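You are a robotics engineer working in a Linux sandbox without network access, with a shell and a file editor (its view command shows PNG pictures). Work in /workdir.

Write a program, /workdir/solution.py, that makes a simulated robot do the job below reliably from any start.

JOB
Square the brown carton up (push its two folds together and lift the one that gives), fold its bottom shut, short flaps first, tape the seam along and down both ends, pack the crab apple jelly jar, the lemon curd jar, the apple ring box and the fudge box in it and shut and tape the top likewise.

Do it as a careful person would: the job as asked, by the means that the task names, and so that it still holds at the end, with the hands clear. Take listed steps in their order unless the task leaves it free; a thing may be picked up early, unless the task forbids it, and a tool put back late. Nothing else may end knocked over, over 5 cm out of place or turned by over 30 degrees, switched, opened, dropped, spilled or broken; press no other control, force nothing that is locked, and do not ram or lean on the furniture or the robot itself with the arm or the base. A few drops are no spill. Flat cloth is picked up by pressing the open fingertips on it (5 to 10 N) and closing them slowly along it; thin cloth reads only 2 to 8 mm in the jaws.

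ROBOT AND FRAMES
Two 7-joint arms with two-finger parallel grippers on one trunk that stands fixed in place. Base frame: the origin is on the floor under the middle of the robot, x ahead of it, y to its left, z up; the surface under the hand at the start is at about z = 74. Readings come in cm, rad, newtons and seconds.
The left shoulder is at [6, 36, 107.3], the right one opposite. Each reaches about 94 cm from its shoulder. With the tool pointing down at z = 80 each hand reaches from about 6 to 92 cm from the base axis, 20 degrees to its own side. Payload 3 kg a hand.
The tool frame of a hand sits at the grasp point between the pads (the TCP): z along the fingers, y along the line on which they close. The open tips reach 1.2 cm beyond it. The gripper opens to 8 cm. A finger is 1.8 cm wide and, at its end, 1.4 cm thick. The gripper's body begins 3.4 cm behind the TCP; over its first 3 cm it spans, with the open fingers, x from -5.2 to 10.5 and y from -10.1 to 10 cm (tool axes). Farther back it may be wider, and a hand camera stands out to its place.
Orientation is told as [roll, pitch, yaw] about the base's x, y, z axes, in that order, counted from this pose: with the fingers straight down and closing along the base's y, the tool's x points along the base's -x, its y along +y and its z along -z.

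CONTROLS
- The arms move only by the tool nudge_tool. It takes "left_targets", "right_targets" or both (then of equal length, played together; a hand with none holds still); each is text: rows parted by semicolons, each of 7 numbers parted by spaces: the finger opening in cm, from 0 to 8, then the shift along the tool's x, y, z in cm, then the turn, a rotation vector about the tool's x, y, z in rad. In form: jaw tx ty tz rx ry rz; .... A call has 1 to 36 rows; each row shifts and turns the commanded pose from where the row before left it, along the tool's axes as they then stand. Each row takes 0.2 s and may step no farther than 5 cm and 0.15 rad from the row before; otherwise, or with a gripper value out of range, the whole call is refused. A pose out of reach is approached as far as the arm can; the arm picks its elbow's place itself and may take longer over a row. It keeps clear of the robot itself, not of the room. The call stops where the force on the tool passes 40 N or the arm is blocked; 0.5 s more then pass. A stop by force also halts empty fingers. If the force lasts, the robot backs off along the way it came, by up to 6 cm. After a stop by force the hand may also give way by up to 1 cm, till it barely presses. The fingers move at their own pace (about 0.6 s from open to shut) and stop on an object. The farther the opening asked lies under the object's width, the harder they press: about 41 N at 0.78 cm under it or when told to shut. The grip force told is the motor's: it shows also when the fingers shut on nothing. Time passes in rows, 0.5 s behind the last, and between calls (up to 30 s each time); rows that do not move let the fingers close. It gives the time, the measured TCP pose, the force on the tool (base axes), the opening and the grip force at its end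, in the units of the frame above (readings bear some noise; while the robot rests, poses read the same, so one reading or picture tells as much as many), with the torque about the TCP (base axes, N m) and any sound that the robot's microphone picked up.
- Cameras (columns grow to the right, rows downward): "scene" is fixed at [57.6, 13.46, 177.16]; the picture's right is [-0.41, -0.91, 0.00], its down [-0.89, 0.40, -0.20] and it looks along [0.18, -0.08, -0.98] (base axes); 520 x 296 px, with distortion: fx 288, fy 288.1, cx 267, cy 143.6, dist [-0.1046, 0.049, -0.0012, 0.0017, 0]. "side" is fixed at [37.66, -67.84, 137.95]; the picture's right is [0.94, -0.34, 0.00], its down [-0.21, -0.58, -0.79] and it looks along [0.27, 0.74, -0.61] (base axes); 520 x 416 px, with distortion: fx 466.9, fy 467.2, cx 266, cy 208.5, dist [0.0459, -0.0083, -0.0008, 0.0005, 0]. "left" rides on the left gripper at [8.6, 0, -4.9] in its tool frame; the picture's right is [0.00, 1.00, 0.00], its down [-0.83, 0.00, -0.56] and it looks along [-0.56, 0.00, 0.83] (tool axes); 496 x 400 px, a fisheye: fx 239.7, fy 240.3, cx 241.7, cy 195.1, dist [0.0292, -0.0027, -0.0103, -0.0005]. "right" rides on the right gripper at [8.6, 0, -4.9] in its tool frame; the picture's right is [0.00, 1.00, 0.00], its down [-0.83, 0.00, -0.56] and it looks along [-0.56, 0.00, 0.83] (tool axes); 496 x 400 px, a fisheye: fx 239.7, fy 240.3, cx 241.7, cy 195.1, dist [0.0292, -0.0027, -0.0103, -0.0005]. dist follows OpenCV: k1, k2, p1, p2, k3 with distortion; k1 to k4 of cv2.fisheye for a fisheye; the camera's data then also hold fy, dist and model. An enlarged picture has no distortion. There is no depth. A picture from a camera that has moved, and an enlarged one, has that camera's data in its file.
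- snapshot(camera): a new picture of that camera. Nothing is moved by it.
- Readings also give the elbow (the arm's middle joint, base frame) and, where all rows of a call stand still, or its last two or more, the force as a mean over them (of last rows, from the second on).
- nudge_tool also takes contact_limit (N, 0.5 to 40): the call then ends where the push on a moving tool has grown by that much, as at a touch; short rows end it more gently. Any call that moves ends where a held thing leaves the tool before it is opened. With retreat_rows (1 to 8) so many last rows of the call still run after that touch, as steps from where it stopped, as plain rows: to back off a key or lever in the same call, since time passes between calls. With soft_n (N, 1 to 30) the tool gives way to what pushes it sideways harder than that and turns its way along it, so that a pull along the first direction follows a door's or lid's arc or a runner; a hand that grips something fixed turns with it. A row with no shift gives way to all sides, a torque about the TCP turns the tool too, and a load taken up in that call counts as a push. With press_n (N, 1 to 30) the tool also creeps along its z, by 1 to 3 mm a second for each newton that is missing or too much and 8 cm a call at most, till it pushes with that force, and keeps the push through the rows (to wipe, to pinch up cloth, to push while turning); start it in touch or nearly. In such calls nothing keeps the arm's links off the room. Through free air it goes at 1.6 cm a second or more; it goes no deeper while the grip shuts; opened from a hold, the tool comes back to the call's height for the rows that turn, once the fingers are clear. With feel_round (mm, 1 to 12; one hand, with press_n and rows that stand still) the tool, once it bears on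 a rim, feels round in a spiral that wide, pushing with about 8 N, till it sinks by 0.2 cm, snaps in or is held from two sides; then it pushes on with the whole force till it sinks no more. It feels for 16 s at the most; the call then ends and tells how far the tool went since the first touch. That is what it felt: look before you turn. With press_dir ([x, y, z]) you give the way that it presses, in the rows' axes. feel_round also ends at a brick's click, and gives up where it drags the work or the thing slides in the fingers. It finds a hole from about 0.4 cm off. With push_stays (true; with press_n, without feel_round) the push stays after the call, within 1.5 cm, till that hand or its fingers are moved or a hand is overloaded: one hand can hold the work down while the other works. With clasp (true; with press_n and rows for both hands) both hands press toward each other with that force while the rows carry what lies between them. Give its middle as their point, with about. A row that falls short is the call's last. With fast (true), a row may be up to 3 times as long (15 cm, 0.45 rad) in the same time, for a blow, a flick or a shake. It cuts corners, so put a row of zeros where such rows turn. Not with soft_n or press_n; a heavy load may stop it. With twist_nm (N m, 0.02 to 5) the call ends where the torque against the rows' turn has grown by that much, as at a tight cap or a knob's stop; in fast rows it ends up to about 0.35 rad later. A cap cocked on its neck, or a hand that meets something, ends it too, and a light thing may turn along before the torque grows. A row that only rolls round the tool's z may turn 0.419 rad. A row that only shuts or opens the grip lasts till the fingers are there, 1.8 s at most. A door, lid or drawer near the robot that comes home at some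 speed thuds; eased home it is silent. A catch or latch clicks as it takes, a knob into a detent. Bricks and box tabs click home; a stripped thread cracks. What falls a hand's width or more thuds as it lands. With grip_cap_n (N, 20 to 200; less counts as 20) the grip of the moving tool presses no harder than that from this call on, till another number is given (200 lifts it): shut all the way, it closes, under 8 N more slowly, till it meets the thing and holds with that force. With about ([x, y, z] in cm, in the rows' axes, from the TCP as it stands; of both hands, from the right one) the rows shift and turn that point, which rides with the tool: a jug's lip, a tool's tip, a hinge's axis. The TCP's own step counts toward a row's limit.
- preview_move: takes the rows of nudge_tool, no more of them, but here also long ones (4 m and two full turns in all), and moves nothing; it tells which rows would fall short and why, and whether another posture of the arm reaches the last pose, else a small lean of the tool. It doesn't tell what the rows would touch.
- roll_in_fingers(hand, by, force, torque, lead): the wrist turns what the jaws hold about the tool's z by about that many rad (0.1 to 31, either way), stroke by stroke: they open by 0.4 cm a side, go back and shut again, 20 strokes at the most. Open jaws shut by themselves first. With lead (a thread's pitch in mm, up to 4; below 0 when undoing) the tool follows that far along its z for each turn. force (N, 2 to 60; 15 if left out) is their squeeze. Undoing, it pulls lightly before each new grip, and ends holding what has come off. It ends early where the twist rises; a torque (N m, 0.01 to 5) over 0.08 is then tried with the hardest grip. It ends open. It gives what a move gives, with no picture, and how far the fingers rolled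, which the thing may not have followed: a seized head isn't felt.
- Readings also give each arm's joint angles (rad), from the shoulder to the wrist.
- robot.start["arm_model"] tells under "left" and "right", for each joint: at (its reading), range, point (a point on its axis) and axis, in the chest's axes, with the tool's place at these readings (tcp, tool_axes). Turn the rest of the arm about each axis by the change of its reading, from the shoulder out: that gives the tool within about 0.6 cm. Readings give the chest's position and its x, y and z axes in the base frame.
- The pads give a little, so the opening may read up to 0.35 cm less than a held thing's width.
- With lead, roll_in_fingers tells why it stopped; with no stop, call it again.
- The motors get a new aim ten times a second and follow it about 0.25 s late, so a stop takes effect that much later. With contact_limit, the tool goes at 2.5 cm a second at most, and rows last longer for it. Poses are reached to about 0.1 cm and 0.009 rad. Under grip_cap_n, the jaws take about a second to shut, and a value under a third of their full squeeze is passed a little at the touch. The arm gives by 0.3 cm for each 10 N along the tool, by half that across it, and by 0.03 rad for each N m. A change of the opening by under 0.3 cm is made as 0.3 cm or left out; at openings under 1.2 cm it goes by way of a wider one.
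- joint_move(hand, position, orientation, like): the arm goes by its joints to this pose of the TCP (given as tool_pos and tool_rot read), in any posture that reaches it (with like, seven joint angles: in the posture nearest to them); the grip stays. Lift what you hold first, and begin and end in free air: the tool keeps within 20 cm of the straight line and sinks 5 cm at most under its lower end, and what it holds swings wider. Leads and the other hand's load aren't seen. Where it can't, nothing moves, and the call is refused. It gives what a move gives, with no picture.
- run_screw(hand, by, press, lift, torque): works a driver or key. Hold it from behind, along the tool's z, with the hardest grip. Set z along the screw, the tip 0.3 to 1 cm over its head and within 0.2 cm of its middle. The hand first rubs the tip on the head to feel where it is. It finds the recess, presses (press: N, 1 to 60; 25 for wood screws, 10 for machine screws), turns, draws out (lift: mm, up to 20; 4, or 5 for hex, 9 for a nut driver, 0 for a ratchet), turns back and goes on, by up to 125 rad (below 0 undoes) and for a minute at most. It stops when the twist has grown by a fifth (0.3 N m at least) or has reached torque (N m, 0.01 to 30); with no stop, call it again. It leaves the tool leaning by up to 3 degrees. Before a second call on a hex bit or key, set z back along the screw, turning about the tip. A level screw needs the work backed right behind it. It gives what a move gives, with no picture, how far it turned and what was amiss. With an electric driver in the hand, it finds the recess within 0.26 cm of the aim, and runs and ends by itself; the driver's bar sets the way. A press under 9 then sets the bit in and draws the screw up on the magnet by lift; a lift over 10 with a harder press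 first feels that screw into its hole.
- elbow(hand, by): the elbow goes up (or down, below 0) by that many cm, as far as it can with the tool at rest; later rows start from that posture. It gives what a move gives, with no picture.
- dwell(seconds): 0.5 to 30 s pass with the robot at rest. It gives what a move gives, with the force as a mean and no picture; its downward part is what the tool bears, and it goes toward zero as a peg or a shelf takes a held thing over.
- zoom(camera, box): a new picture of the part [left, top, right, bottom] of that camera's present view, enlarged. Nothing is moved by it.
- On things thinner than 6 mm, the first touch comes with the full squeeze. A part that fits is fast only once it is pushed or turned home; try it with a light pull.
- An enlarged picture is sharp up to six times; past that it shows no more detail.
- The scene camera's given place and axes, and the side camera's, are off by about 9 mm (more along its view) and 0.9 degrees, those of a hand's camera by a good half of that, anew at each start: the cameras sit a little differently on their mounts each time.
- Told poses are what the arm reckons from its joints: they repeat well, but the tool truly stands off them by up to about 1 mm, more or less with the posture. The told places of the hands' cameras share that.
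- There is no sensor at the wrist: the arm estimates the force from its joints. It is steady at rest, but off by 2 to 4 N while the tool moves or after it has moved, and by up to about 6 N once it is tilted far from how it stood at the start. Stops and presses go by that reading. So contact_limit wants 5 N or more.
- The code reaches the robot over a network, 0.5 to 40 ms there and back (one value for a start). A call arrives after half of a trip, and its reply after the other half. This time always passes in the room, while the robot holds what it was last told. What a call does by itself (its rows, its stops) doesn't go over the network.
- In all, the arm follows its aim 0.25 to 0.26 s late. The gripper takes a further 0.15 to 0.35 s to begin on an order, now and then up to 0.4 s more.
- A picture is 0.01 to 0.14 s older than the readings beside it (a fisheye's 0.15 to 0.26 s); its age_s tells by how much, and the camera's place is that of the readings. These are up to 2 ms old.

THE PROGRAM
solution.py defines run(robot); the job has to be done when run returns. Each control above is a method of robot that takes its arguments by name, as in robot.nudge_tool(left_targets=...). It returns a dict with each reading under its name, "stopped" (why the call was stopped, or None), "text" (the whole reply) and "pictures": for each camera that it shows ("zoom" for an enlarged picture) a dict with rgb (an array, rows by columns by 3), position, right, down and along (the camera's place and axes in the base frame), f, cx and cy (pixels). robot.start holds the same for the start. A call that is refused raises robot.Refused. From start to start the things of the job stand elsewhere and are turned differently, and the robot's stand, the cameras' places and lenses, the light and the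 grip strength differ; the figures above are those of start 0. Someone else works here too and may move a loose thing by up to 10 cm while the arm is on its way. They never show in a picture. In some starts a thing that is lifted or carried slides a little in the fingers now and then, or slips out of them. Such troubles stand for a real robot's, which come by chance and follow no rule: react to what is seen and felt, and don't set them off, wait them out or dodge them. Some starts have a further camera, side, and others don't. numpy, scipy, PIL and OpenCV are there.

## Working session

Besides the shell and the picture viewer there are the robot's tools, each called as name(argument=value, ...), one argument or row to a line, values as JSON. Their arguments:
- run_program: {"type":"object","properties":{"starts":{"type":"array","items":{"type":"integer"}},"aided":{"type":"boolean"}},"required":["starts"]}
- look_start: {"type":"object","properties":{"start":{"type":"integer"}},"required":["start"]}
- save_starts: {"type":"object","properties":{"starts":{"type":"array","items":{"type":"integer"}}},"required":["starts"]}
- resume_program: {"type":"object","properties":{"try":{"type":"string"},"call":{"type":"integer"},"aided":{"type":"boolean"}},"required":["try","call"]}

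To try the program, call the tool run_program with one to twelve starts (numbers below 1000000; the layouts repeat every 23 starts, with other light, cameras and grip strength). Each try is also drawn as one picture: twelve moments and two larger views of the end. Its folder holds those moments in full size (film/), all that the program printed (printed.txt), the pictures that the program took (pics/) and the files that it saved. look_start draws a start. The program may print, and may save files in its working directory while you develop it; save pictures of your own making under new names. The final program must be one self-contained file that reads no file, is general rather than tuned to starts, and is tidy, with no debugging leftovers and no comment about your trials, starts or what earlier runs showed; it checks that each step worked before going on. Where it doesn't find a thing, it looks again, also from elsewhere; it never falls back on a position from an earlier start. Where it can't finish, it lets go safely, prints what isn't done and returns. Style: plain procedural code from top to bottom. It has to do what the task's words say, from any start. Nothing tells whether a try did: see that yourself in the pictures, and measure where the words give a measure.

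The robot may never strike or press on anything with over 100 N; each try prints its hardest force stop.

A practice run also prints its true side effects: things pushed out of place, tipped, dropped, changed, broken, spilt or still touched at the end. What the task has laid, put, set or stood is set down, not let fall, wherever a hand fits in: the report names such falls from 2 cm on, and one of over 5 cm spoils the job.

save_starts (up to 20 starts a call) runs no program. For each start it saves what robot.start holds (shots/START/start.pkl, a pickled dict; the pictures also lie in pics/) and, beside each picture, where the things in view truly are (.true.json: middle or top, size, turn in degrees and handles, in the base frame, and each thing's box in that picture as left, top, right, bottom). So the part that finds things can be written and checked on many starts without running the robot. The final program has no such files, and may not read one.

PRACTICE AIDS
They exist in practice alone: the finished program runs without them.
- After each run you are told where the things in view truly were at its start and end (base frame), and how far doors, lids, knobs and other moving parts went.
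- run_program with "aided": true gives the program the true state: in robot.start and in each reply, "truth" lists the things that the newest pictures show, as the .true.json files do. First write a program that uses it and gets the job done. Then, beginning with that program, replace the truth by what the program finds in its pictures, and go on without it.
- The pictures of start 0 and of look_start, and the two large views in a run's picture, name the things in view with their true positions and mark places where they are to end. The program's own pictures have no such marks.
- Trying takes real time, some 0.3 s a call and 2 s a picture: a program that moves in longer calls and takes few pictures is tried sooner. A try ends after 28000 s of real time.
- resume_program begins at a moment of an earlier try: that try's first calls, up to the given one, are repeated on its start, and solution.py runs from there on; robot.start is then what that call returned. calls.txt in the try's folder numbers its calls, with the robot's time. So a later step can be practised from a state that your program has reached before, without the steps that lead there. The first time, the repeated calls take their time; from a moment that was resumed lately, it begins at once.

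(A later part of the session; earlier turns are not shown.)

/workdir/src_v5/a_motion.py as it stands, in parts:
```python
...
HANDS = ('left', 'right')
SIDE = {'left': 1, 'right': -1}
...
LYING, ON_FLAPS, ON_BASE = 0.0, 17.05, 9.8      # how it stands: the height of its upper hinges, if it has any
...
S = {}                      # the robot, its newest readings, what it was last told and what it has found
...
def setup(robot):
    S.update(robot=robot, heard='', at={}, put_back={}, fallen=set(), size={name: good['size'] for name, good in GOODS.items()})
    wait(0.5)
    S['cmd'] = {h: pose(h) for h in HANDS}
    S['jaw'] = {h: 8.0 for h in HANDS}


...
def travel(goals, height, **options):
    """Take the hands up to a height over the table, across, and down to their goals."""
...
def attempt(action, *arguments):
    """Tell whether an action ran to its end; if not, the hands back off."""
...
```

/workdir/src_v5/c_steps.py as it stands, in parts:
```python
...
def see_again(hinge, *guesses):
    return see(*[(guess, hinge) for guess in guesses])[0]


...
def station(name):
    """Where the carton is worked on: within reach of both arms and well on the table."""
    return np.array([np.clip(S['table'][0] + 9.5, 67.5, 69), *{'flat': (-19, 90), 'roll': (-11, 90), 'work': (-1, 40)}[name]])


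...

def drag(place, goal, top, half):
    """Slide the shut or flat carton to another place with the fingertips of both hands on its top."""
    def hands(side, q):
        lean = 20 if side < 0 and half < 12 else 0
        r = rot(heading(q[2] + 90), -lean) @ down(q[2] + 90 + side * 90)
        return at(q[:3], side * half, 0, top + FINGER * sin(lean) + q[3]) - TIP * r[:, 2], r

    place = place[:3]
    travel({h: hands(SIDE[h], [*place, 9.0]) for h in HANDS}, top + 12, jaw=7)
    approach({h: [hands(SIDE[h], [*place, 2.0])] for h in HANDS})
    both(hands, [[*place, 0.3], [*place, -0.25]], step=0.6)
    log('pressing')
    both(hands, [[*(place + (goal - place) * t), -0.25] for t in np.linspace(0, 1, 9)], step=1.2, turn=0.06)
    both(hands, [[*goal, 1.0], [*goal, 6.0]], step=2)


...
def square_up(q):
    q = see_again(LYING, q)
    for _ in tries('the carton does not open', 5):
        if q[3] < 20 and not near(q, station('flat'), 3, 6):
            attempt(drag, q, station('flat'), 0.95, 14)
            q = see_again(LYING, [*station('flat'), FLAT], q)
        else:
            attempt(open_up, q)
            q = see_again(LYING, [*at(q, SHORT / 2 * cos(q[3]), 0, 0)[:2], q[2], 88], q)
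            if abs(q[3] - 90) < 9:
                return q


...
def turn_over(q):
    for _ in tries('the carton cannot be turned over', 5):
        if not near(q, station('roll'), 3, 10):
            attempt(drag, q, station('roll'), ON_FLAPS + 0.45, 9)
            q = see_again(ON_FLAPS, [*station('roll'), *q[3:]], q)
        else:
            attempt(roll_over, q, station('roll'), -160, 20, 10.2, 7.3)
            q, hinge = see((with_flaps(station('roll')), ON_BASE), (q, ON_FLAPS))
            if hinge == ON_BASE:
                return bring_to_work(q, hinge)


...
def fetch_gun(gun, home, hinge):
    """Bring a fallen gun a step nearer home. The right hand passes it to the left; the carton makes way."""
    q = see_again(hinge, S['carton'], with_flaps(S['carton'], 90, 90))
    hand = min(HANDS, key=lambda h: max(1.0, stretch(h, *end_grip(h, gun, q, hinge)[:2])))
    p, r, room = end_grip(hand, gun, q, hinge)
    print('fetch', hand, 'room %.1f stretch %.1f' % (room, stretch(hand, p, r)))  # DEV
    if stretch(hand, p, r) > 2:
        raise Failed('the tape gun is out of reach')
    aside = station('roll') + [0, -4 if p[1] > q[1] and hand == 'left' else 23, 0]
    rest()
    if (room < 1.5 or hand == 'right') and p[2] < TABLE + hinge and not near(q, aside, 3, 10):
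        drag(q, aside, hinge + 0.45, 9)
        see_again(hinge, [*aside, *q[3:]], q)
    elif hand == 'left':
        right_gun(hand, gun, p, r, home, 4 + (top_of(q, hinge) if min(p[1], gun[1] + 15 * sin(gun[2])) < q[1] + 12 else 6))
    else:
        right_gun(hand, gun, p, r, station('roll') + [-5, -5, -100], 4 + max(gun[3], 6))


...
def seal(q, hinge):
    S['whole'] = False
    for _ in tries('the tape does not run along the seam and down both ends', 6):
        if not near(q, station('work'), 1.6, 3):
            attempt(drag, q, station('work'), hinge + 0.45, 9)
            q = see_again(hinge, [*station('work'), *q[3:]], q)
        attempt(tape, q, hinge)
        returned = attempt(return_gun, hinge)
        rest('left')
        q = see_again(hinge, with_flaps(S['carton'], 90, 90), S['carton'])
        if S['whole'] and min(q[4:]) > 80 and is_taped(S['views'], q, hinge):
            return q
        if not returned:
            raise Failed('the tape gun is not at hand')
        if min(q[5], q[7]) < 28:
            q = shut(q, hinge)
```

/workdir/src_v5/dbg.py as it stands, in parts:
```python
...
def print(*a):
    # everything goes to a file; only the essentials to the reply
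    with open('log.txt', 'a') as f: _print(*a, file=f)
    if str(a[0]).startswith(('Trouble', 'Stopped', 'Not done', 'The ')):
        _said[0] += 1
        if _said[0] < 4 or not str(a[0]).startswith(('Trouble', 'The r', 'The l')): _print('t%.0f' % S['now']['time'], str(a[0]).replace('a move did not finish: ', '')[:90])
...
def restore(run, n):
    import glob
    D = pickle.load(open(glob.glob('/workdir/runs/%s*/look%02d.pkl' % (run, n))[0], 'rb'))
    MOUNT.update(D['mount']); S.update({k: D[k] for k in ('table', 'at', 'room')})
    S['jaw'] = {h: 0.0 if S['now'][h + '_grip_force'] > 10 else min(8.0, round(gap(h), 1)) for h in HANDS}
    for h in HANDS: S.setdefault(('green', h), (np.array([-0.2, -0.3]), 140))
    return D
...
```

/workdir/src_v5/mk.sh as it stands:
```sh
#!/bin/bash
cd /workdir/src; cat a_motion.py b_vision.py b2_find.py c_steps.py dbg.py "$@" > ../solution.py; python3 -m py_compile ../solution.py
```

```bash
cd /workdir/src && python3 - <<'P'
s=open('c_steps.py').read()
s=s.replace('''def drag(place, goal, top, half):
    """Slide the shut or flat carton to another place with the fingertips of both hands on its top."""
    def hands(side, q):
        lean = 20 if side < 0 and half < 12 else 0
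''','''def drag(place, goal, hinge):
    """Slide the shut or flat carton to another place with the fingertips of both hands on its top; on a full one they press harder."""
    def hands(side, q):
        lean = 20 if side < 0 and hinge else 0
''')
s=s.replace('''    place = place[:3]
    travel({h: hands(SIDE[h], [*place, 9.0]) for h in HANDS}, top + 12, jaw=7)''','''    place = place[:3]
    top, half = {LYING: (0.95, 14), ON_FLAPS: (hinge + 0.45, 9), ON_BASE: (hinge + 0.05, 9)}[hinge]
    travel({h: hands(SIDE[h], [*place, 9.0]) for h in HANDS}, top + 12, jaw=7)''')
s=s.replace("attempt(drag, q, station('flat'), 0.95, 14)","attempt(drag, q, station('flat'), LYING)")
s=s.replace("attempt(drag, q, station('roll'), ON_FLAPS + 0.45, 9)","attempt(drag, q, station('roll'), ON_FLAPS)")
s=s.replace("drag(q, aside, hinge + 0.45, 9)","drag(q, aside, hinge)")
s=s.replace("attempt(drag, q, station('work'), hinge + 0.45, 9)","attempt(drag, q, station('work'), hinge)")
open('c_steps.py','w').write(s)
P
grep -n "drag" c_steps.py
cat > t19.py <<'P'


def run(robot):
    setup(robot); D = restore('080_start146', 63)
    q, hinge = D['found'], ON_BASE
    S['carton'] = q
    for goal in ([69, -1, 34], [67.5, -1, 44], [69, 12, 90], [68, -1, 40]):
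        attempt(drag, q, np.array(goal, float), hinge)
        q = see_again(hinge, [*goal, *q[3:]], q)
        print('goal', goal, 'got', np.round(q, 1))
P
./mk.sh t19.py; cat dbg.py
```

```text
215:def drag(place, goal, hinge):
291:            attempt(drag, q, station('flat'), LYING)
351:            attempt(drag, q, station('roll'), ON_FLAPS)
610:        drag(q, aside, hinge)
753:            attempt(drag, q, station('work'), hinge)
# ---- development only
import pickle, time as _time
from PIL import Image
TRUE = {}; ALL = {}
_print = print
def print(*a):
    # everything goes to a file; only the essentials to the reply
    with open('log.txt', 'a') as f: _print(*a, file=f)
    if str(a[0]).startswith(('Trouble', 'Stopped', 'Not done', 'The ')):
        _said[0] += 1
        if _said[0] < 4 or not str(a[0]).startswith(('Trouble', 'The r', 'The l')): _print('t%.0f' % S['now']['time'], str(a[0]).replace('a move did not finish: ', '')[:90])
def _note_truth(r):
    return {t['name'].replace('brown carton ', ''): t for t in r.get('truth', [])}
_n = [0]
_look = look
def look(*hands):
    real = S['robot']; R = {}
    class Spy:
        Refused = real.Refused
        def dwell(s, **k): return real.dwell(**k)
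        def snapshot(s, camera): R[camera] = real.snapshot(camera=camera); return R[camera]
    S['robot'] = Spy()
    try: views = _look(*hands)
    finally: S['robot'] = real
    TRUE.clear()
    for r in R.values(): TRUE.update(_note_truth(r))
    ALL.update(TRUE)
    _n[0] += 1
    S['dump'] = dict(pics={h: dict(r['pictures'][h]) for h, r in R.items()}, truth=TRUE, poses={h: pose(h) for h in HANDS}, time=S['now']['time'],
                     mount={h: m.copy() for h, m in MOUNT.items()}, table=S.get('table'), at=S['at'], room=S.get('room'))
    dump()
    return views
def dump(**more):
    S['dump'].update(more); pickle.dump(S['dump'], open('look%02d.pkl' % _n[0], 'wb'))
_said = [0]
_call = call
_new = ['']
def call(control, **k):
    r = _call(control, **k); _new[0] += ' '.join(l for l in r['text'].split('\n') if 'heard' in l).replace('heard: ', ' ')
    import sys
    f, names = sys._getframe(1), []
    while f and f.f_code.co_name != 'run': names.append(f.f_code.co_name); f = f.f_back
    with open('joints.txt', 'a') as j:
        _print('t%.0f' % r['time'], '<'.join([n for n in names if n not in ('follow', 'go', 'both', 'attempt')][:3]), *['%s %s p%s F%s g%.2f/%.0f' % (h[0], np.round(r[h + '_joint angles'], 2).tolist(), np.round(pose(h)[0], 1).tolist(), np.int32(force(h)).tolist(), gap(h), r[h + '_grip_force']) for h in HANDS], file=j)
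    if r['stopped']: print('  stopped t%.0f' % r['time'], r['stopped'])
    return r
def heard():
    h = _new[0]; _new[0] = ''
    return h
def log(tag):
    print(tag, 't%.0f' % S['now']['time'], *['%s F%s d%s g%.2f' % (h[0], np.round(force(h)).astype(int).tolist(), np.round(pose(h)[0] - S['cmd'][h][0], 2).tolist(), gap(h)) for h in HANDS], heard())
def true_lying(T):
    if 'back wall' in T and ('left wall' in T or 'right wall' in T):
        w = T.get('left wall') or T['right wall']
        yaw = 90 + wrap(bearing(T['back wall']['axis']), 180)
        th = 180 - T['back wall']['now']
        c = np.array(T['back wall']['centre']) + SHORT / 2 * cos(th) * heading(yaw)
        return np.array([c[0], c[1], yaw, th])
def true_upright(T, guess, hinge):
    e = 'bottom' if hinge > 12 else 'top'
    N = ['%s %s flap' % (k, e) for k in ('left', 'right', 'front', 'back')]
    if not all(n in T for n in N[2:]): return None
    f, b = T[N[2]], T[N[3]]
    c = (np.array(f['pivot']) + b['pivot']) / 2
    yaw = guess[2] + wrap(bearing(f['axis']) - guess[2], 180)
    d = np.array(f['pivot']) - c
    q = np.array([c[0], c[1], yaw, wrap(bearing(d) - yaw - 90, 180), *guess[4:]], float)
    for n in N:
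        if n in T:
            k = int(round((bearing(np.array(T[n]['pivot']) - c) - yaw) / 90)) % 4
            q[4 + k] = T[n]['now']
    return q
_see, _locate, _calibrate, _find_carton, _is_packed = see, locate, calibrate, find_carton, is_packed
def _compare(tag, q, t, extra='', **more):
    dump(kind=tag, true=t, found=q, **more)
    print('look %d t%.0f' % (_n[0], S['now']['time']), tag, np.round(q, 1).tolist(), 'err', None if t is None else np.round(q - t, 1).tolist(), extra, heard())
_merits = []
def find_carton(*a):
    q, m = _find_carton(*a); _merits.append(round(float(m), 2)); return q, m
def see(*guesses):
    _merits.clear()
    try: q, hinge = _see(*guesses)
    except Failed: print('merits', _merits); raise
    _compare('upright' if hinge else 'lying', q, true_upright(TRUE, q, hinge) if hinge else true_lying(TRUE), str(_merits), guess=guesses[0][0], hinge=hinge)
    return q, hinge
def locate(name, views):
    q = _locate(name, views); g = TRUE.get('red tape gun' if name == GUN else name)
    if len(q) == 6:
        print('look %d t%.0f fallen gun' % (_n[0], S['now']['time']), gun_text(gun_frame(q)), '| true', ALL.get('red tape gun') and gun_text(true_gun(ALL['red tape gun'])), heard()); return q
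    t = g and (np.array([*g['handles'][0][:2], g['yaw']]) if name == GUN else np.array([*g['centre'][:2], q[2] + wrap(g['yaw'] - q[2], 180) * ('box' in name)]))
    _compare('gun' if name == GUN else name, q, t, ('tilt %s z %.1f' % (g['tilt'], g['centre'][2] - TABLE) if g and g.get('tilt') else '') + (' size %s' % (S['size'][name],) if name in S['fallen'] else ''), fallen=name in S['fallen']); return q
def calibrate(views):
    q, found = _calibrate(views)
    print('mount', [np.round(m, 2).tolist() for m in MOUNT.values()], 'merit %.2f' % found, 'table', np.array(S['table']))
    _compare('flat', q, true_lying(TRUE)); return q, found


def restore(run, n):
    import glob
    D = pickle.load(open(glob.glob('/workdir/runs/%s*/look%02d.pkl' % (run, n))[0], 'rb'))
    MOUNT.update(D['mount']); S.update({k: D[k] for k in ('table', 'at', 'room')})
    S['jaw'] = {h: 0.0 if S['now'][h + '_grip_force'] > 10 else min(8.0, round(gap(h), 1)) for h in HANDS}
    for h in HANDS: S.setdefault(('green', h), (np.array([-0.2, -0.3]), 140))
    return D
def gun_state(q=None, hinge=0):
    g = _note_truth(S['robot'].snapshot(camera='left')).get('red tape gun')
    if not g: return ''
    p, r = pose('left'); G = r @ GUN_IN_HAND
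    H = G.T @ (np.array(g['handles'][0]) - p) + GRIP_AT; C = G.T @ (np.array(g['centre']) - p) + GRIP_AT
    d = C - H
    twist, tilt = bearing(d) - 10.8, math.degrees(math.asin(d[2] / np.linalg.norm(d)))
    out = 'H%s twist %.1f tilt %.1f' % (np.round(H, 1).tolist(), twist, tilt)
    if q is not None:
        R = rot(UP, twist) @ rot([0, 1, 0], -tilt)
        w = p + G @ (C + R @ (ROLLER_AT - [9.39, 1.79, 0]) - GRIP_AT) - at(q, 0, 0, hinge)
        out += ' roller %.2f %.2f %.2f' % (w @ heading(q[2]), w @ heading(q[2] + 90), w[2])
    return out
def glog(tag, q, hinge):
    f = force('left')
    (p, r), (pc, rc) = pose('left'), S['cmd']['left']
    w = Rot.from_matrix(r @ rc.T).as_rotvec() / 0.0003; B = np.array([heading(q[2]), heading(q[2] + 90), UP])
    print(tag, 'F', np.round(B @ f).astype(int).tolist(), 'm%.0f' % (100 * B[1] @ S['now']['left_moment']), 'g%.2f' % gap('left'), gun_state(q, hinge) if GUN_STATE else '', heard())
GUN_STATE = False


def true_gun(g):
    from scipy.optimize import least_squares
    H, C = np.array(g['handles'][0]), np.array(g['centre'])
    half = (g['foot_top_z'][1] - g['foot_top_z'][0]) / 2 if 'foot_top_z' in g else 2.9
    def res(w):
        R = Rot.from_rotvec(w).as_matrix()
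        return [*(R @ [9.39, 1.79, 0] - (C - H)), (R[2, 2] - cos(g.get('tilt', 0))) * 5, abs(R[2]) @ [30.7, 12.5, 5.8] / 2 - half, wrap(bearing(R[:, 0]) - g['yaw']) / 20]
    best = min((least_squares(res, r.as_rotvec()) for r in Rot.random(25, random_state=1)), key=lambda o: o.cost)
    return H, Rot.from_rotvec(best.x).as_matrix().T
def gun_text(gun):
    return 'H %s yaw/pitch/roll %s' % (np.round(gun[0] - TABLE * UP, 1).tolist(), np.int32(Rot.from_matrix(gun[1].T).as_euler('ZYX', degrees=True)).tolist())
```

resume_program(
  try="080_start146",
  call=540,
  aided=true,
)

```text
start 146: the program ran to its end; ended at 1226 s after 37 calls; force stops 0; side effects: none; picture: runs/087_start146/film.png
truly, at the start (base frame, cm): crab apple jelly jar middle [65.0, 28.1, 77.1], turned -50.0 degrees; brown carton inside top [68.2, 6.5, 81.8], turned -89.0 degrees; lemon curd jar middle [72.6, -29.3, 77.1], turned -41.0 degrees; apple ring box middle [90.3, 26.2, 77.0], turned 1.0 degrees; fudge box middle [89.9, -23.3, 76.0], turned 60.0 degrees; brown carton left bottom flap middle [64.1, 9.5, 74.8], turned to 0.0 degrees (shut 90.0, open 0.0); brown carton front bottom flap middle [63.8, 6.5, 74.2], turned to 0.0 degrees (shut 90.0, open 0.0); brown carton back bottom flap middle [64.0, -8.5, 75.1], turned to 0.0 degrees (shut 90.0, open 0.0); brown carton right bottom flap middle [64.4, -11.5, 74.4], turned to -0.0 degrees (shut 90.0, open 0.0); brown carton left wall middle [72.3, 9.6, 74.8], turned to 2.0 degrees (shut 90.0, open 0.0); red tape gun middle [75.5, 41.2, 76.9], turned -2.0 degrees; brown carton back wall middle [72.6, -8.4, 75.1], turned to 178.0 degrees (shut 90.0, open 0.0); brown carton right wall middle [72.6, -11.4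, 74.4], turned to 2.0 degrees (shut 90.0, open 0.0); brown carton left top flap middle [80.6, 9.7, 74.8], turned to 0.0 degrees (shut 90.0, open 0.0); brown carton front top flap middle [81.0, 6.7, 74.2], turned to 0.0 degrees (shut 90.0, open 0.0); brown carton back top flap middle [81.2, -8.3, 75.1], turned to 0.0 degrees (shut 90.0, open 0.0)
truly, at the end (base frame, cm): brown carton middle [73.5, -6.3, 79.0], turned -139.0 degrees; crab apple jelly jar middle [67.4, -6.3, 77.2], turned -139.0 degrees; lemon curd jar middle [68.9, 5.8, 77.8], turned 73.0 degrees; apple ring box middle [73.5, 0.3, 77.7], turned -49.0 degrees; brown carton right top flap middle [62.9, -5.0, 83.5], turned to 88.4 degrees (shut 90.0, open 0.0); brown carton back top flap middle [64.6, 3.1, 86.8], turned to 38.8 degrees (shut 90.0, open 0.0); brown carton front top flap middle [71.9, -4.4, 86.7], turned to 40.1 degrees (shut 90.0, open 0.0); brown carton left top flap middle [73.5, 3.7, 83.5], turned to 88.5 degrees (shut 90.0, open 0.0); brown carton right wall middle [60.1, -7.6, 79.0], turned to 87.5 degrees (shut 90.0, open 0.0); brown carton left wall middle [76.3, 6.3, 79.0], turned to 87.5 degrees (shut 90.0, open 0.0); brown carton back wall middle [63.0, 5.0, 79.0], turned to 92.5 degrees (shut 90.0, open 0.0); red tape gun middle [76.1, 41.5, 76.9], turned 1.0 degrees
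truly, parts that move: brown carton left bottom flap turns from 90 (shut) to 0 (open) degrees: 0 at the start, 0 to 0 on the way, 0 at the end; brown carton front bottom flap turns from 90 (shut) to 0 (open) degrees: 0 at the start, 0 to 0 on the way, 0 at the end; brown carton back bottom flap turns from 90 (shut) to 0 (open) degrees: 0 at the start, 0 to 0 on the way, 0 at the end; brown carton right bottom flap turns from 90 (shut) to 0 (open) degrees: -0 at the start, -0 to -0 on the way, -0 at the end; brown carton left wall turns from 90 (shut) to 0 (open) degrees: 2 at the start, 2 to 87.5 on the way, 87.5 at the end; brown carton back wall turns from 90 (shut) to 0 (open) degrees: 178 at the start, 92.5 to 178 on the way, 92.5 at the end; brown carton right wall turns from 90 (shut) to 0 (open) degrees: 2 at the start, 2 to 87.5 on the way, 87.5 at the end; brown carton left top flap turns from 90 (shut) to 0 (open) degrees: 0 at the start, 0 to 90 on the way, 88.5 at the end
```

```bash
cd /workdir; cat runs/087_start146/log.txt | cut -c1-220
```

```text
pressing t1171 l F[1, 1, 9] d[0.01, -0.06, 0.37] g6.97 r F[-1, -1, 11] d[0.12, -0.11, 0.35] g6.94 
look 1 t1178 upright [69.0, -0.9, 34.7, 2.1, 88.3, 38.3, 89.6, 40.6] err [-0.0, -0.1, -0.1, -0.2, -0.1, -0.5, 1.2, 0.7] [0.65, 0.65] 
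goal [69, -1, 34] got [69.  -0.9 34.7  2.1 88.3 38.3 89.6 40.6]
pressing t1186 l F[-1, 3, 8] d[-0.0, -0.01, 0.37] g6.94 r F[-2, -3, 10] d[0.08, -0.11, 0.37] g6.94 
look 2 t1193 upright [67.6, -0.8, 43.5, 2.2, 88.8, 38.9, 89.6, 40.3] err [-0.0, -0.1, -0.3, -0.3, 0.4, 0.1, 1.2, 0.3] [0.64, 0.64] 
goal [67.5, -1, 44] got [67.6 -0.8 43.5  2.2 88.8 38.9 89.6 40.3]
pressing t1201 l F[-1, 1, 9] d[-0.07, -0.01, 0.35] g6.94 r F[-2, -1, 12] d[0.12, -0.09, 0.36] g6.94 
look 3 t1209 upright [68.9, 11.8, 89.1, 2.7, 88.4, 38.7, 89.8, 40.2] err [-0.0, -0.1, -0.9, 0.4, 0.0, -0.1, 1.4, 0.1] [0.61, 0.11] 
goal [69, 12, 90] got [68.9 11.8 89.1  2.7 88.4 38.7 89.8 40.2]
pressing t1218 l F[-2, -2, 11] d[0.06, 0.01, 0.37] g6.94 r F[1, 0, 8] d[0.16, -0.06, 0.35] g6.97 
look 4 t1226 upright [68.2, -0.8, 40.6, 2.1, 88.3, 38.9, 89.2, 40.4] err [-0.0, -0.1, 0.1, -0.2, -0.2, 0.1, 0.8, 0.3] [0.64, -0.01] 
goal [68, -1, 40] got [68.2 -0.8 40.6  2.1 88.3 38.9 89.2 40.4]
```

```bash
cd /workdir && cat src/b_vision.py
```

```text
# ---------------------------------------------------------------- pictures

FOCAL, CENTRE, SIZE = 280.0, np.array([400.0, 190.0]), (800, 350)
SIGHT = 13.0                # a view is aimed so far above its camera's axis, which keeps the fingers out of it
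CAMERA_AT, CAMERA_TILT = np.array([8.6, 0.0, -4.9]), 34.0
PIXELS = np.dstack([*((np.mgrid[:SIZE[1], :SIZE[0]][::-1] - CENTRE[:, None, None]) / FOCAL), np.ones(SIZE[::-1])])
RIM = 0.12                  # the card's edges show so much farther out than its folds
MOUNT = {hand: np.zeros(6) for hand in HANDS}       # by how much each camera is off its told place and axes


def make_view(hand, picture):
    """A hand camera's picture without its distortion, with its hues measured against the table's."""
    tilt = rot([1, 0, 0], SIGHT)
    ray = PIXELS @ tilt.T
    spread = np.hypot(ray[..., 0], ray[..., 1]) + 1e-9
    angle = np.arctan2(spread, ray[..., 2])
    scale = angle * np.polyval([*picture['dist'][::-1], 1], angle ** 2) / spread
    rgb = cv2.remap(picture['rgb'].astype(np.float32), np.float32(ray[..., 0] * scale * picture['f'] + picture['cx']),
                    np.float32(ray[..., 1] * scale * picture['fy'] + picture['cy']), cv2.INTER_CUBIC)
    rgb = cv2.GaussianBlur(np.maximum(rgb, 0), (0, 0), 0.7)
    view = dict(hand=hand, rgb=rgb, eye=np.array(picture['position']),
                axes=tilt.T @ np.array([picture['right'], picture['down'], picture['along']]))
    level = np.log(cv2.GaussianBlur(rgb, (0, 0), 1.0) + 6)
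    hue = level[..., [0, 2]] - level[..., [1]]
    x, y = on_plane(view, 0)
    green = (x > 58) & (x < 90) & (abs(y) < 55) & (hue.max(axis=2) < -0.05)
    if green.sum() > 3000:
        S['green', hand] = np.median(hue[green], axis=0), np.median(rgb[green, 1])
    view['red'], view['blue'] = np.moveaxis(hue - S['green', hand][0], 2, 0)
    view['light'] = rgb.max(axis=2)
    view['shade'] = np.clip(1 - view['light'] / S['green', hand][1], 0, 0.6)
    return view


def camera(view, mount=None):
    mount = MOUNT[view['hand']] if mount is None else mount
    return view['eye'] + mount[:3] @ view['axes'], Rot.from_rotvec(np.radians(mount[3:])).as_matrix() @ view['axes']


def project(view, points, mount=None):
    eye, axes = camera(view, mount)
    seen = (points - eye) @ axes.T
    return seen[..., :2] / np.maximum(seen[..., 2:], 0.5) * FOCAL + CENTRE


def on_plane(view, height):
    """For each pixel, the x and y that it shows at a height over the table."""
    eye, axes = camera(view)
    ray = PIXELS @ axes
    return np.moveaxis(eye[:2] + ray[..., :2] * (TABLE + height - eye[2]) / np.minimum(ray[..., 2:], -1e-3), 2, 0)


def sample(image, pixels):
    pixels = np.float32(pixels)
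    return cv2.remap(np.float32(image), pixels[..., 0], pixels[..., 1], cv2.INTER_LINEAR)


# ---------------------------------------------------------------- models: lists of prisms, each as its two end faces

def block(origin, axes, *spans):
    (x0, x1), (y0, y1), (z0, z1) = spans
    return origin + np.array([[[x0, y0, z], [x1, y0, z], [x1, y1, z], [x0, y1, z]] for z in (z0, z1)]) @ np.array(axes)


def drum(origin, axes, centre, radius, span):
    ring = np.arange(0, 360, 18)
    return origin + np.array([np.column_stack([centre[0] + radius * cos(ring), centre[1] + radius * sin(ring), ring * 0 + z])
                              for z in span]) @ np.array(axes)


def footing(place):
    return at(place, 0, 0, 0), (heading(place[2]), heading(place[2] + 90), UP)


def carton_walls(origin, along, across, axis, flaps, under):
    """The walls round an axis, with the flaps at the axis' end and at its start folded in by their angles."""
    corners = [origin + a * LONG / 2 * along + b * SHORT / 2 * across for a, b in ((1, -1), (1, 1), (-1, 1), (-1, -1), (1, -1))]
    solids, thick = [], (-CARD / 2, CARD / 2)
    for k, angle in enumerate(flaps):
        run = unit(corners[k + 1] - corners[k])
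        out = np.cross(run, axis)
        middle = (corners[k] + corners[k + 1] + CARD * out) / 2
        half, high = (LONG / 2 + RIM, WALL / 2) if k % 2 else (SHORT / 2 + RIM, WALL / 2 - STEP)
        solids.append(block(middle, (run, out, axis), (-half, half), thick, (-high, high)))
        for end, fold in ((axis, angle), (-axis, under)):
            solids.append(block(middle + high * end, (run, out * cos(fold) + end * sin(fold), end * cos(fold) - out * sin(fold)),
                                (SLOT - half, half - SLOT), thick, (0, FLAP + 2 * RIM)))
    return solids


def lying_carton(q):
    """The carton on a long wall: the place of its middle and the angle by which it is opened."""
    along = heading(q[2])
    across = UP * sin(q[3]) - along * cos(q[3])
    return carton_walls(at(q, 0, 0, CARD + SHORT / 2 * sin(q[3])), along, across, np.cross(along, UP), [0] * 4, 0)


def upright_carton(q, hinge):
    """The carton on its open or its shut flaps: its place, its skew and the angles of its upper flaps."""
    origin = at(q, 0, 0, hinge + RIM - WALL / 2)
    return carton_walls(origin, heading(q[2]), heading(q[2] + 90 + q[3]), UP, q[4:], 0 if hinge == ON_FLAPS else 90)


def good_model(q, size):
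    """A standing jar, a lying jar or a box."""
    (origin, axes), (length, width, height) = footing(q), size
    if width == length:
        return [drum(origin, axes, (0, 0), width / 2 - 0.13, (0.15, height))]
    if width == height:
        return [drum(origin, np.roll(axes, -1, axis=0), (0, width / 2), width / 2 - 0.13, (-length / 2, length / 2))]
    return [block(origin, axes, (-length / 2, length / 2), (-width / 2, width / 2), (0, height))]


def gun_model(origin, axes):
    return [block(origin, axes, (-6, 7), (-1.1, 1.1), (-1.5, 1.5)), drum(origin, axes, ROLL_AT, 3.8, (2.3, 2.5)),
            drum(origin, axes, ROLL_AT, 5.5, (-2.4, 2.4)), drum(origin, axes, ROLLER_AT, ROLLER, (-2.5, 2.5))]


def gun_frame(q):
    """The origin and axes of the gun in any attitude, from its place, height, pitch and roll; or of many at once."""
    return q[..., [0, 1, 3]] + TABLE * UP, Rot.from_euler('ZYX', q[..., [2, 4, 5]], degrees=True).inv().as_matrix()


def fallen_gun(q):
    origin, axes = gun_frame(q)
    plate = [[[x, y, z] for x, y in ((5.4, -1.7), (24, -3.8), (16.3, 4), (5.4, 4))] for z in (-2.9, -2.6)]
    return gun_model(origin, axes) + [origin + np.array(plate) @ axes]


def lying_gun(q):
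    return gun_model(at(q, 0, 0, GUN_AXIS), footing(q)[1])


# ---------------------------------------------------------------- fitting models to views

def silhouette(view, solids, shrink=1):
    mask = np.zeros((SIZE[1] // shrink, SIZE[0] // shrink), np.uint8)
    for solid in solids:
        pixels = np.clip((project(view, solid.reshape(-1, 3)) + 0.5) / shrink - 0.5, -2000, 2000)
        cv2.fillConvexPoly(mask, cv2.convexHull(np.int32(pixels * 8)), 1, shift=3)
    return mask > 0


def cover(views, scores, model, q, steps):
    """Change the model's numbers in ever finer steps until its silhouettes cover the most score."""
    scores = [cv2.resize(np.float32(score), (SIZE[0] // 2, SIZE[1] // 2), interpolation=cv2.INTER_AREA) for score in scores]

    def worth(numbers):
        solids = model(numbers)
        return sum(score[silhouette(view, solids, 2)].sum() for view, score in zip(views, scores))

    q = np.array(q, float)
    best = worth(q)
    for scale in (1, 0.5, 0.25, 0.12):
        for _ in range(8):
            before = best
            for change in np.vstack([np.diag(steps), -np.diag(steps)]) * scale:
                if change.any() and (value := worth(q + change)) > best:
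                    q, best = q + change, value
            if best == before:
                break
    return q, best


def visible(view, points, solids):
    """Which of the points lie in the view with none of the solids before them."""
    eye, pixels = camera(view)[0], project(view, points)
    seen = np.all((pixels > 12) & (pixels < np.array(SIZE) - 12), axis=1)
    for solid in solids:
        planes = ConvexHull(solid.reshape(-1, 3)).equations
        rate = (points - eye) @ planes[:, :3].T
        reach = -(planes[:, :3] @ eye + planes[:, 3] + 0.01) / np.where(abs(rate) < 1e-9, 1e-9, rate)
        seen &= np.where(rate < 0, reach, 0).max(axis=1) > np.where(rate >= 0, reach, 1).min(axis=1).clip(None, 1)
    return seen


def edge_points(view, solids):
    """Points on the edges that the view shows, as the two corners that they lie between and their share of the way."""
    corners = np.vstack([solid.reshape(-1, 3) for solid in solids])
    pairs, first = [], 0
    for solid in solids:
        n = solid.shape[1]
        pairs += [(first + face + k, first + face + (k + 1) % n) for face in (0, n) for k in range(n)]
        pairs += [(first + k, first + n + k) for k in range(n) if n == 4]
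        first += 2 * n
    pairs = np.array(pairs)
    counts = np.rint(np.linalg.norm(corners[pairs[:, 0]] - corners[pairs[:, 1]], axis=1) / 0.8).astype(int)
    way = np.concatenate([(np.arange(n) + 0.5) / max(n, 1) for n in counts])[:, None]
    start, end = np.repeat(pairs, counts, axis=0).T
    seen = visible(view, corners[start] * (1 - way) + corners[end] * way, solids)
    return start[seen], end[seen], way[seen]


def square_to(runs):
    return runs[:, ::-1] * [1, -1] / (np.linalg.norm(runs, axis=1, keepdims=True) + 1e-9)


def edge_offsets(view, pixels, normals, sigma):
    """How far along its normal each point lies from the picture's edges nearby, and how sure that is."""
    offsets = np.arange(-math.ceil(2.5 * sigma) - 2, math.ceil(2.5 * sigma) + 3)
    line = pixels[:, None] + offsets[None, :, None] * normals[:, None]
    beside = 1.5 * normals[:, None, ::-1] * [1, -1]
    level = np.log(sum(sample(view['rgb'], line + k * beside) for k in (-1, 0, 1)) / 3 + 20)
    slope = level[:, 2:] - level[:, :-2]
    mean = slope.mean(axis=2)
    strength = np.sqrt(mean ** 2 + 3 * ((slope - mean[..., None]) ** 2).sum(axis=2))
    before, here, after = strength[:, :-2], strength[:, 1:-1], strength[:, 2:]
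    where = offsets[2:-2] + np.clip((before - after) / np.minimum(before - 2 * here + after, -1e-6) / 2, -0.5, 0.5)
    weight = ((here > before) & (here >= after)) * np.minimum(here / 0.25, 1) ** 2 * np.exp(-where ** 2 / (2 * sigma ** 2))
    total = weight.sum(axis=1)
    return (weight * where).sum(axis=1) / (total + 1e-9), total / (total + 0.15)


def fit_edges(views, model, q, doubt, sigmas=(4, 3, 2, 2, 1.4, 1.4, 1, 1), mount=None):
    """Move the model's edges onto those in the views; doubt tells how far each number may be off. Gives the share of edges found too."""
    q, start_q, doubt = np.array(q, float), np.array(q, float), np.array(doubt, float)
    for sigma in sigmas:
        variants = [q] + list(q + 0.01 * np.diag(doubt))
        corners = [np.vstack([solid.reshape(-1, 3) for solid in model(v)]) for v in variants]
        normal_matrix, right_side, found = np.eye(len(q)), (start_q - q) / doubt, []
        for view in views:
            start, end, way = edge_points(view, model(q))
            if not len(start):
                continue
            pixels = np.array([project(view, c[start] * (1 - way) + c[end] * way, mount and mount(view, v))
                               for c, v in zip(corners, variants)])
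            run = project(view, corners[0][start] * (0.99 - way) + corners[0][end] * (way + 0.01), mount and mount(view, q)) - pixels[0]
            normals = square_to(run)
            offset, sure = edge_offsets(view, pixels[0], normals, sigma)
            effect = ((pixels[1:] - pixels[0]) * normals).sum(axis=2) / 0.01
            normal_matrix += effect * sure @ effect.T / (3 * sigma) ** 2
            right_side += effect * sure @ offset / (3 * sigma) ** 2
            found.append(sure)
        q += np.linalg.solve(normal_matrix, right_side) * doubt
    return q, np.concatenate(found).mean() if found else 0.0
```

```bash
cd /workdir && cat src/b2_find.py
```

```text
# ---------------------------------------------------------------- finding things

GRID = np.dstack([*np.mgrid[40:101, -80:81], np.full((61, 161), TABLE)])      # the table's plane, cm by cm


def view_pose(eye, target):
    sight = np.asarray(target, float) - eye
    r = frame(sight, np.cross(UP, sight)) @ rot([0, 1, 0], CAMERA_TILT - SIGHT)
    return eye - r @ CAMERA_AT, r


def look(*hands):
    wait(0.5)
    for hand in HANDS:
        if np.linalg.norm(pose(hand)[0] - S['cmd'][hand][0]) > 0.15 and S['jaw'][hand] > 0:
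            S['cmd'][hand] = pose(hand)
    return [make_view(h, S['robot'].snapshot(camera=h)['pictures'][h]) for h in hands or HANDS]


def look_round(higher):
    """Views of the whole table, from three places for each hand."""
    views = []
    for eye, target in (((52, 32, 40), (72, 30, 0)), ((66, 28, 32), (71, -2, 0)), ((82, 27, 30), (69, 0, 0))):
        eye, target = np.add(eye, [-higher, higher / 2, TABLE + higher]), np.add(target, [0, higher, TABLE])
        travel({h: within_reach(h, *view_pose(eye * [1, SIDE[h], 1], target * [1, SIDE[h], 1])) for h in HANDS}, 28, jaw=8)
        views += look()
    return views


def look_at(hand, place, height):
    """Views of a place on the table from three sides."""
    views, target = [], at(place, 0, 0, 0)
    for turn in (-55, 0, 55):
        eye = target + height * (UP - 0.55 * heading(bearing(target - shoulder(hand)) + turn))
        travel({hand: within_reach(hand, *view_pose(eye, target))}, height, jaw=8)
        views += look(hand)
    return views


def coloured(view, colour):
    red, blue = view['red'], view['blue']
    return (view['light'] > 14) & {
        'table': lambda: (red > -0.12) & (red < 0.07 + 0.3 * blue) & (abs(blue) < 0.24),
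        'brown': lambda: (red > 0.2) & (red < 0.7) & (blue < -0.02) & (red > 0.15 - 0.3 * blue),
        'orange': lambda: (red > 0.55) & (red < 1.05) & (blue < -0.6) & (red > 0.3 - 0.25 * blue),
        'red': lambda: (red > 0.33) & (red * view['light'] > 32) & (blue > 0.37 - 0.62 * red) & (blue < 0.2 + 0.2 * red),
        'yellow': lambda: (red > 0.07) & (red < 0.17 - 0.25 * blue) & (blue < -0.3),
        'green': lambda: (red < -0.05) & (red < 0.03 + 0.3 * blue) & (blue < -0.13 - 0.5 * view['shade']),
        'purple': lambda: (red > 0.29) & (blue > 0.43) & (blue > 0.7 * red),
    }[colour]()


def over_table(view, height=0, margin=0):
    x, y = on_plane(view, height)
    near, right, left = S['table']
    return (x > near - margin) & (x < near + 42 + margin) & (y > right - margin) & (y < left + margin)


def on_grid(views, masks, height):
    """For each point of the grid, the share of the views seeing it in which it lies in the mask. Near views count most."""
    hits, seen = 0, 0
    for view, mask in zip(views, masks):
        pixels, weight = project(view, GRID + height * UP), np.linalg.norm(GRID - view['eye'], axis=2) ** -3
        hits = hits + weight * sample(cv2.blur(np.float32(mask), (3, 3)), pixels)
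        seen = seen + weight * sample(view['light'] > 3, pixels)
    return hits / np.maximum(seen, 1e-7)


def densest(views, masks, height, radius, count=1):
    """The spots on the table, at a height over it, round which the masks lie densest."""
    density = cv2.GaussianBlur(on_grid(views, masks, height), (0, 0), radius / 2)
    peaks = (density == cv2.dilate(density, np.ones((7, 7)))) & (density >= 0.3 * density.max())
    return GRID[peaks][np.argsort(-density[peaks])[:count], :2]


def find_table(views):
    """The table's near edge and its ends, and how far each point of the grid is from anything but bare table."""
    bare = np.uint8(on_grid(views, [coloured(v, 'table') for v in views], 0) > 0.45)
    _, labels, stats, _ = cv2.connectedComponentsWithStats(cv2.morphologyEx(bare, cv2.MORPH_OPEN, np.ones((3, 3))))
    top = np.isin(labels, [k for k, area in enumerate(stats[:, 4]) if k and area > 400])
    if not top.any():
        raise Failed('the table is not to be seen')
    x, y = np.where(top, GRID[..., 0], 999), np.where(top, GRID[..., 1], np.nan)[22:45]
    S['table'] = np.percentile(x.min(axis=0)[top.any(axis=0)], 35), np.nanpercentile(np.nanmin(y, axis=1), 20), np.nanpercentile(np.nanmax(y, axis=1), 80)
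    S['room'] = cv2.distanceTransform(np.pad(np.uint8(top), 1), cv2.DIST_L2, 5)[1:-1, 1:-1]


def best_cover(views, scores, model, starts, steps):
    return max((cover(views, scores, model, q, steps) for q in starts), key=lambda result: result[1])[0]


def grown(mask, pixels):
    return cv2.dilate(np.uint8(mask), np.ones((2 * pixels + 1,) * 2)) > 0


def share(masks, areas):
    return sum((mask & area).sum() for mask, area in zip(masks, areas)) / max(sum(area.sum() for area in areas), 400)


def share_of(views, masks, solids):
    return share(masks, [silhouette(view, solids) for view in views])


def find_gun(views):
    """The gun is known by its red parts: the handle and the hub of the roll."""
    def red_parts(q):
        return lying_gun([*(q[:2] - (rot(UP, q[2]) @ ROLL_AT)[:2]), q[2]])[:2]

    red = [coloured(v, 'red') & over_table(v, 4) for v in views]
    starts = [[*hub, yaw] for hub in densest(views, red, 5, 6, 3) for yaw in range(-80, 81, 20)]
    place = best_cover(views, [np.where(mask, 1.0, -0.5) for mask in red], red_parts, starts, [1, 1, 5])
    place[:2] -= (rot(UP, place[2]) @ ROLL_AT)[:2]
    place, _ = fit_edges(views, lying_gun, place, [0.5, 0.5, 2])
    return place if min(share_of(views, red, [part]) for part in lying_gun(place)[:2]) > 0.45 else None


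def find_fallen_gun(views):
    """Search among all places and attitudes for the red handle with the roll at its end, then for the side on which the gun lies."""
    def worth(many):
        origins, axes = gun_frame(many)
        return sum(sample(image, project(view, origins[:, None] + points @ axes)).mean(axis=1)
                   for points, images in ((handle, reds), (roll, scores)) for view, image in zip(views, images))

    handle = np.array([[x, y, z] for x in (-5.5, -2, 1.5, 5) for y, z in ((0.6, 1), (-0.6, -1))])
    roll = np.array([ROLL_AT + 4.7 * heading(angle) + z * UP for angle in range(0, 360, 90) for z in (-2, 2)])
    red = [coloured(v, 'red') for v in views]
    reds = [cv2.GaussianBlur(np.float32(mask), (0, 0), 2) for mask in red]
    scores = [np.where(mask | coloured(v, 'orange'), 1.0, -1.0 * coloured(v, 'table')) for v, mask in zip(views, red)]
    heights, steps, chance = np.arange(2, 26, 1.5), np.array([1, 1, 5, 1, 5, 15]), np.random.default_rng(0)
    redness = np.array([on_grid(views, red, height) for height in heights])
    level, *cell = np.unravel_index(chance.choice(np.argsort(-redness, axis=None)[:600], 30000), redness.shape)
    many = chance.uniform([0, 0, -180, 0, -25, 0], [0, 0, 180, 0, 60, 360], (30000, 6))
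    many[:, :2], many[:, 3] = GRID[tuple(cell)][:, :2], heights[level]
    for spread in (1.2, 0.8, 0.6, 0.4, 0.3, 0.2, 0):
        many = many[np.argsort(-worth(many))[:200]].repeat(30, axis=0) + chance.normal(0, spread * steps, (6000, 6))
    fits = []
    for side in (0, 90, 180, 270):
        q, covered = cover(views, scores, fallen_gun, [*many[0, :5], side], [*steps[:5], 0])
        q, found = fit_edges(views, fallen_gun, q, [0.5, 0.5, 2.5, 0.5, 2.5, 4])
        found -= share_of(views, [score < 0 for score in scores], fallen_gun(q))
        print('   side', np.round(q, 1).tolist(), round(found, 2), round(share_of(views, red, fallen_gun(q)[:1]), 2), covered)  # DEV
        if found > 0.32 and share_of(views, red, fallen_gun(q)[:1]) > 0.45:
            fits.append((found * covered, q))
    return max(fits, key=lambda fit: fit[0])[1] if fits else None


def own_colour(name, view):
    """Where a view shows a good's colour, with its lettering and pattern filled in."""
    return binary_fill_holes(cv2.morphologyEx(np.uint8(coloured(view, GOODS[name]['colour'])), cv2.MORPH_CLOSE, np.ones((5, 5))))


def sizes(name):
    """A good's length, width and height as it stands; one that may have fallen can lie on any of its sides."""
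    length, width, height = size = GOODS[name]['size']
    if name not in S['fallen']:
        return [S['size'][name]]
    return {size, (max(length, height), min(length, height), width), (max(width, height), min(width, height), length)}


def find_good(name, views):
    """A good is a patch of its colour and shape that ends at its outline."""
    def model(q):
        return good_model(q, size)

    own = telling = [own_colour(name, v) for v in views]
    if GOODS[name]['colour'] == 'red':
        gun = find_gun(views)
        gun = lying_gun(S['at'][GUN] if gun is None else gun)
        telling = [mask & ~grown(silhouette(v, gun), 4) for v, mask in zip(views, own)]
    bare = [(coloured(v, 'table') | ~grown(~coloured(v, 'brown'), 3)) & ~mask for v, mask in zip(views, own)]
    scores = [np.where(mask, 1.0, np.where(other, -1.0, 0.1)) for mask, other in zip(telling, bare)]
    middles = densest(views, [mask & over_table(v, 3, 3) for v, mask in zip(views, telling)], S['size'][name][2] * 0.6, 4, 4)
    found, best = None, 0
    for middle, size in itertools.product(middles, sizes(name)):
        turn = 0 if size[0] == size[1] else 12
        place = best_cover(views, scores, model, [[*middle, yaw] for yaw in range(0, 180, 45 if turn else 180)], [1, 1, turn])
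        place, _ = fit_edges(views, model, place, [0.3, 0.3, 4], sigmas=(3, 2, 2, 1.4))
        inside = [silhouette(v, model(place)) for v in views]
        around = [silhouette(v, good_model(place, np.add(size, [5, 5, 1]))) & ~grown(area, 2) for v, area in zip(views, inside)]
        worth = sum(score[area].sum() for score, area in zip(scores, inside))
        S.setdefault('shares', []).append(np.round([*place[:2], share(telling, inside), share(bare, inside), share(telling, around), worth, _, *size], 2).tolist())  # DEV
        if worth > best and share(telling, inside) > 0.22 + share(telling, around) and share(bare, inside) < 0.18:
            found, best, S['size'][name] = place, worth, size
    return found


def locate(name, views):
    """Find the gun or a good in the views, or else by looking round the table."""
    for higher in tries('the %s is not to be found' % name, 4):
        if higher:
            views = look_round(3 * higher)
        if higher > 1 and name in S['at']:
            S['fallen'].add(name)
        place = find_good(name, views) if name != GUN else find_fallen_gun(views) if name in S['fallen'] else find_gun(views)
        if place is not None:
            S['at'][name] = place
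            return place


def is_packed(name, views, q):
    length, width, height = S['size'][name]
    inside = block(*footing(q), (-LONG / 2, LONG / 2), (-SHORT / 2, SHORT / 2), (height, height + 0.5))
    print('packed', name, share_of(views, [own_colour(name, v) for v in views], [inside]) * LONG * SHORT / length / width)  # DEV
    return share_of(views, [own_colour(name, v) for v in views], [inside]) * LONG * SHORT > 0.22 * length * width


def carton_scores(views):
    scores = []
    for view in views:
        card = coloured(view, 'brown') | coloured(view, 'orange')
        scores.append(np.where(card, over_table(view), np.where(coloured(view, 'table'), -1.0, -0.3)))
    return scores


def calibrate(views):
    """Find the flat carton and, from how it looks from all sides, how each camera sits on its hand."""
    def model(q):
        return lying_carton([*q[:3], FLAT])

    def mount(view, q):
        return q[3:9] if view['hand'] == 'left' else q[9:]

    middle = densest(views, [coloured(v, 'brown') & over_table(v) for v in views], 1, 16)[0]
    place = best_cover(views, carton_scores(views), model, [[*middle, yaw] for yaw in (60, 90, 120)], [2, 2, 6])
    q, found = fit_edges(views, model, [*place, *np.zeros(12)], [1, 1, 2] + [0.4] * 12, (7, 6, 5, 4, 3, 3, 2, 2, 1.4, 1.4, 1, 1), mount)
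    MOUNT.update(left=q[3:9], right=q[9:])
    return np.array([*q[:3], FLAT]), found + agreement(views, model(q)) - 1


def flap_angle(views, scores, q, hinge, k):
    """Try one flap at all angles and give that at which its rim lies on edges and its face on card."""
    angles = np.arange(-96, 91, 3)
    others = [solid for n, solid in enumerate(upright_carton(q, hinge)) if n != 3 * k + 1]
    flaps = np.array([upright_carton([*q[:4 + k], angle, *q[5 + k:]], hinge)[3 * k + 1] for angle in angles])
    root, tip = (flaps[:, :, :2] + flaps[:, :, :1:-1]).transpose(1, 2, 0, 3) / 2
    way = np.linspace(0.15, 0.9, 10)[:, None, None]
    rim, ahead = (np.concatenate([a + (b - a) * t for a, b in ((root[0], tip[0]), (root[1], tip[1]), tip)]).reshape(-1, 3)
                  for t in (way, way + 0.01))
    worth = np.zeros(len(angles))
    for view, score in zip(views, scores):
        pixels = project(view, rim)
        sure = edge_offsets(view, pixels, square_to(project(view, ahead) - pixels), 1.6)[1]
        worth += (visible(view, rim, others) * (sure - 0.4)).reshape(-1, len(angles)).sum(axis=0)
        left = np.where(silhouette(view, others, 2), 0, score[::2, ::2])
        worth += [left[silhouette(view, [flap], 2)].sum() / 100 for flap in flaps]
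    return angles[(worth - 2.0 * (abs(angles - q[4 + k]) > 12)).argmax()]


def agreement(views, solids):
    """How well a model of the carton fits: the share of it that shows card, less the card on the table that it leaves out."""
    inside = [silhouette(view, solids) for view in views]
    halo = [grown(area, 20) & ~area for area in inside]
    scores = carton_scores(views)
    wrong = sum((area & (score == -1)).sum() + (ring & (score == 1)).sum() for area, ring, score in zip(inside, halo, scores))
    return 1 - wrong / max(sum(area.sum() for area in inside), 1)


def find_carton(views, guess, hinge):
    """Fit the carton from a guess on. Gives its numbers and how well they fit."""
    def model(q):
        return upright_carton(q, hinge) if hinge else lying_carton(q)

    scores = carton_scores(views)
    steps, doubt = ([2, 2, 6, 0, 0, 0, 0, 0], [0.5, 0.5, 2, 2, 5, 5, 5, 5]) if hinge else ([2, 2, 6, 10], [0.5, 0.5, 2, 3])
    q = guess
    for _ in range(3):
        q, found = fit_edges(views, model, cover(views, scores, model, q, steps)[0], doubt)
        scanned = q.copy()
        for k in (1, 3, 0, 2) if hinge else ():
            scanned[4 + k] = flap_angle(views, scores, scanned, hinge, k)
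        if abs(scanned - q).max() < 8:
            break
        q = scanned
    return q, found + agreement(views, model(q)) - 1


def is_taped(views, q, hinge):
    """Whether, along the seam and down each end, both halves of the tape's track differ from the card beside it."""
    def contrast(view, a, z, run):
        points = np.array([[at(q, a, b + db, hinge + z) + d * run for db in (-0.3, 0, 0.3) for d in (-0.5, 0, 0.5)] for b in (-1.1, -3.9, 1.1, 3.9)])
        level = np.log(sample(view['rgb'], project(view, points)).mean(axis=1) + 20)
        return np.linalg.norm(level[::2] - level[1::2], axis=1).min()

    seam = [max(contrast(view, a, CARD, heading(q[2])) for view in views) for a in range(-9, 10)]
    ends = [np.median([contrast(view, side * (LONG / 2 + CARD), -z, UP) for z in (2.0, 2.6, 3.2)]) for side, view in zip((1, -1), views)]
    print('tape', np.round(min(seam), 2), np.round(ends, 2))  # DEV
    return min(seam) > 0.2 and min(ends) > 0.09
```

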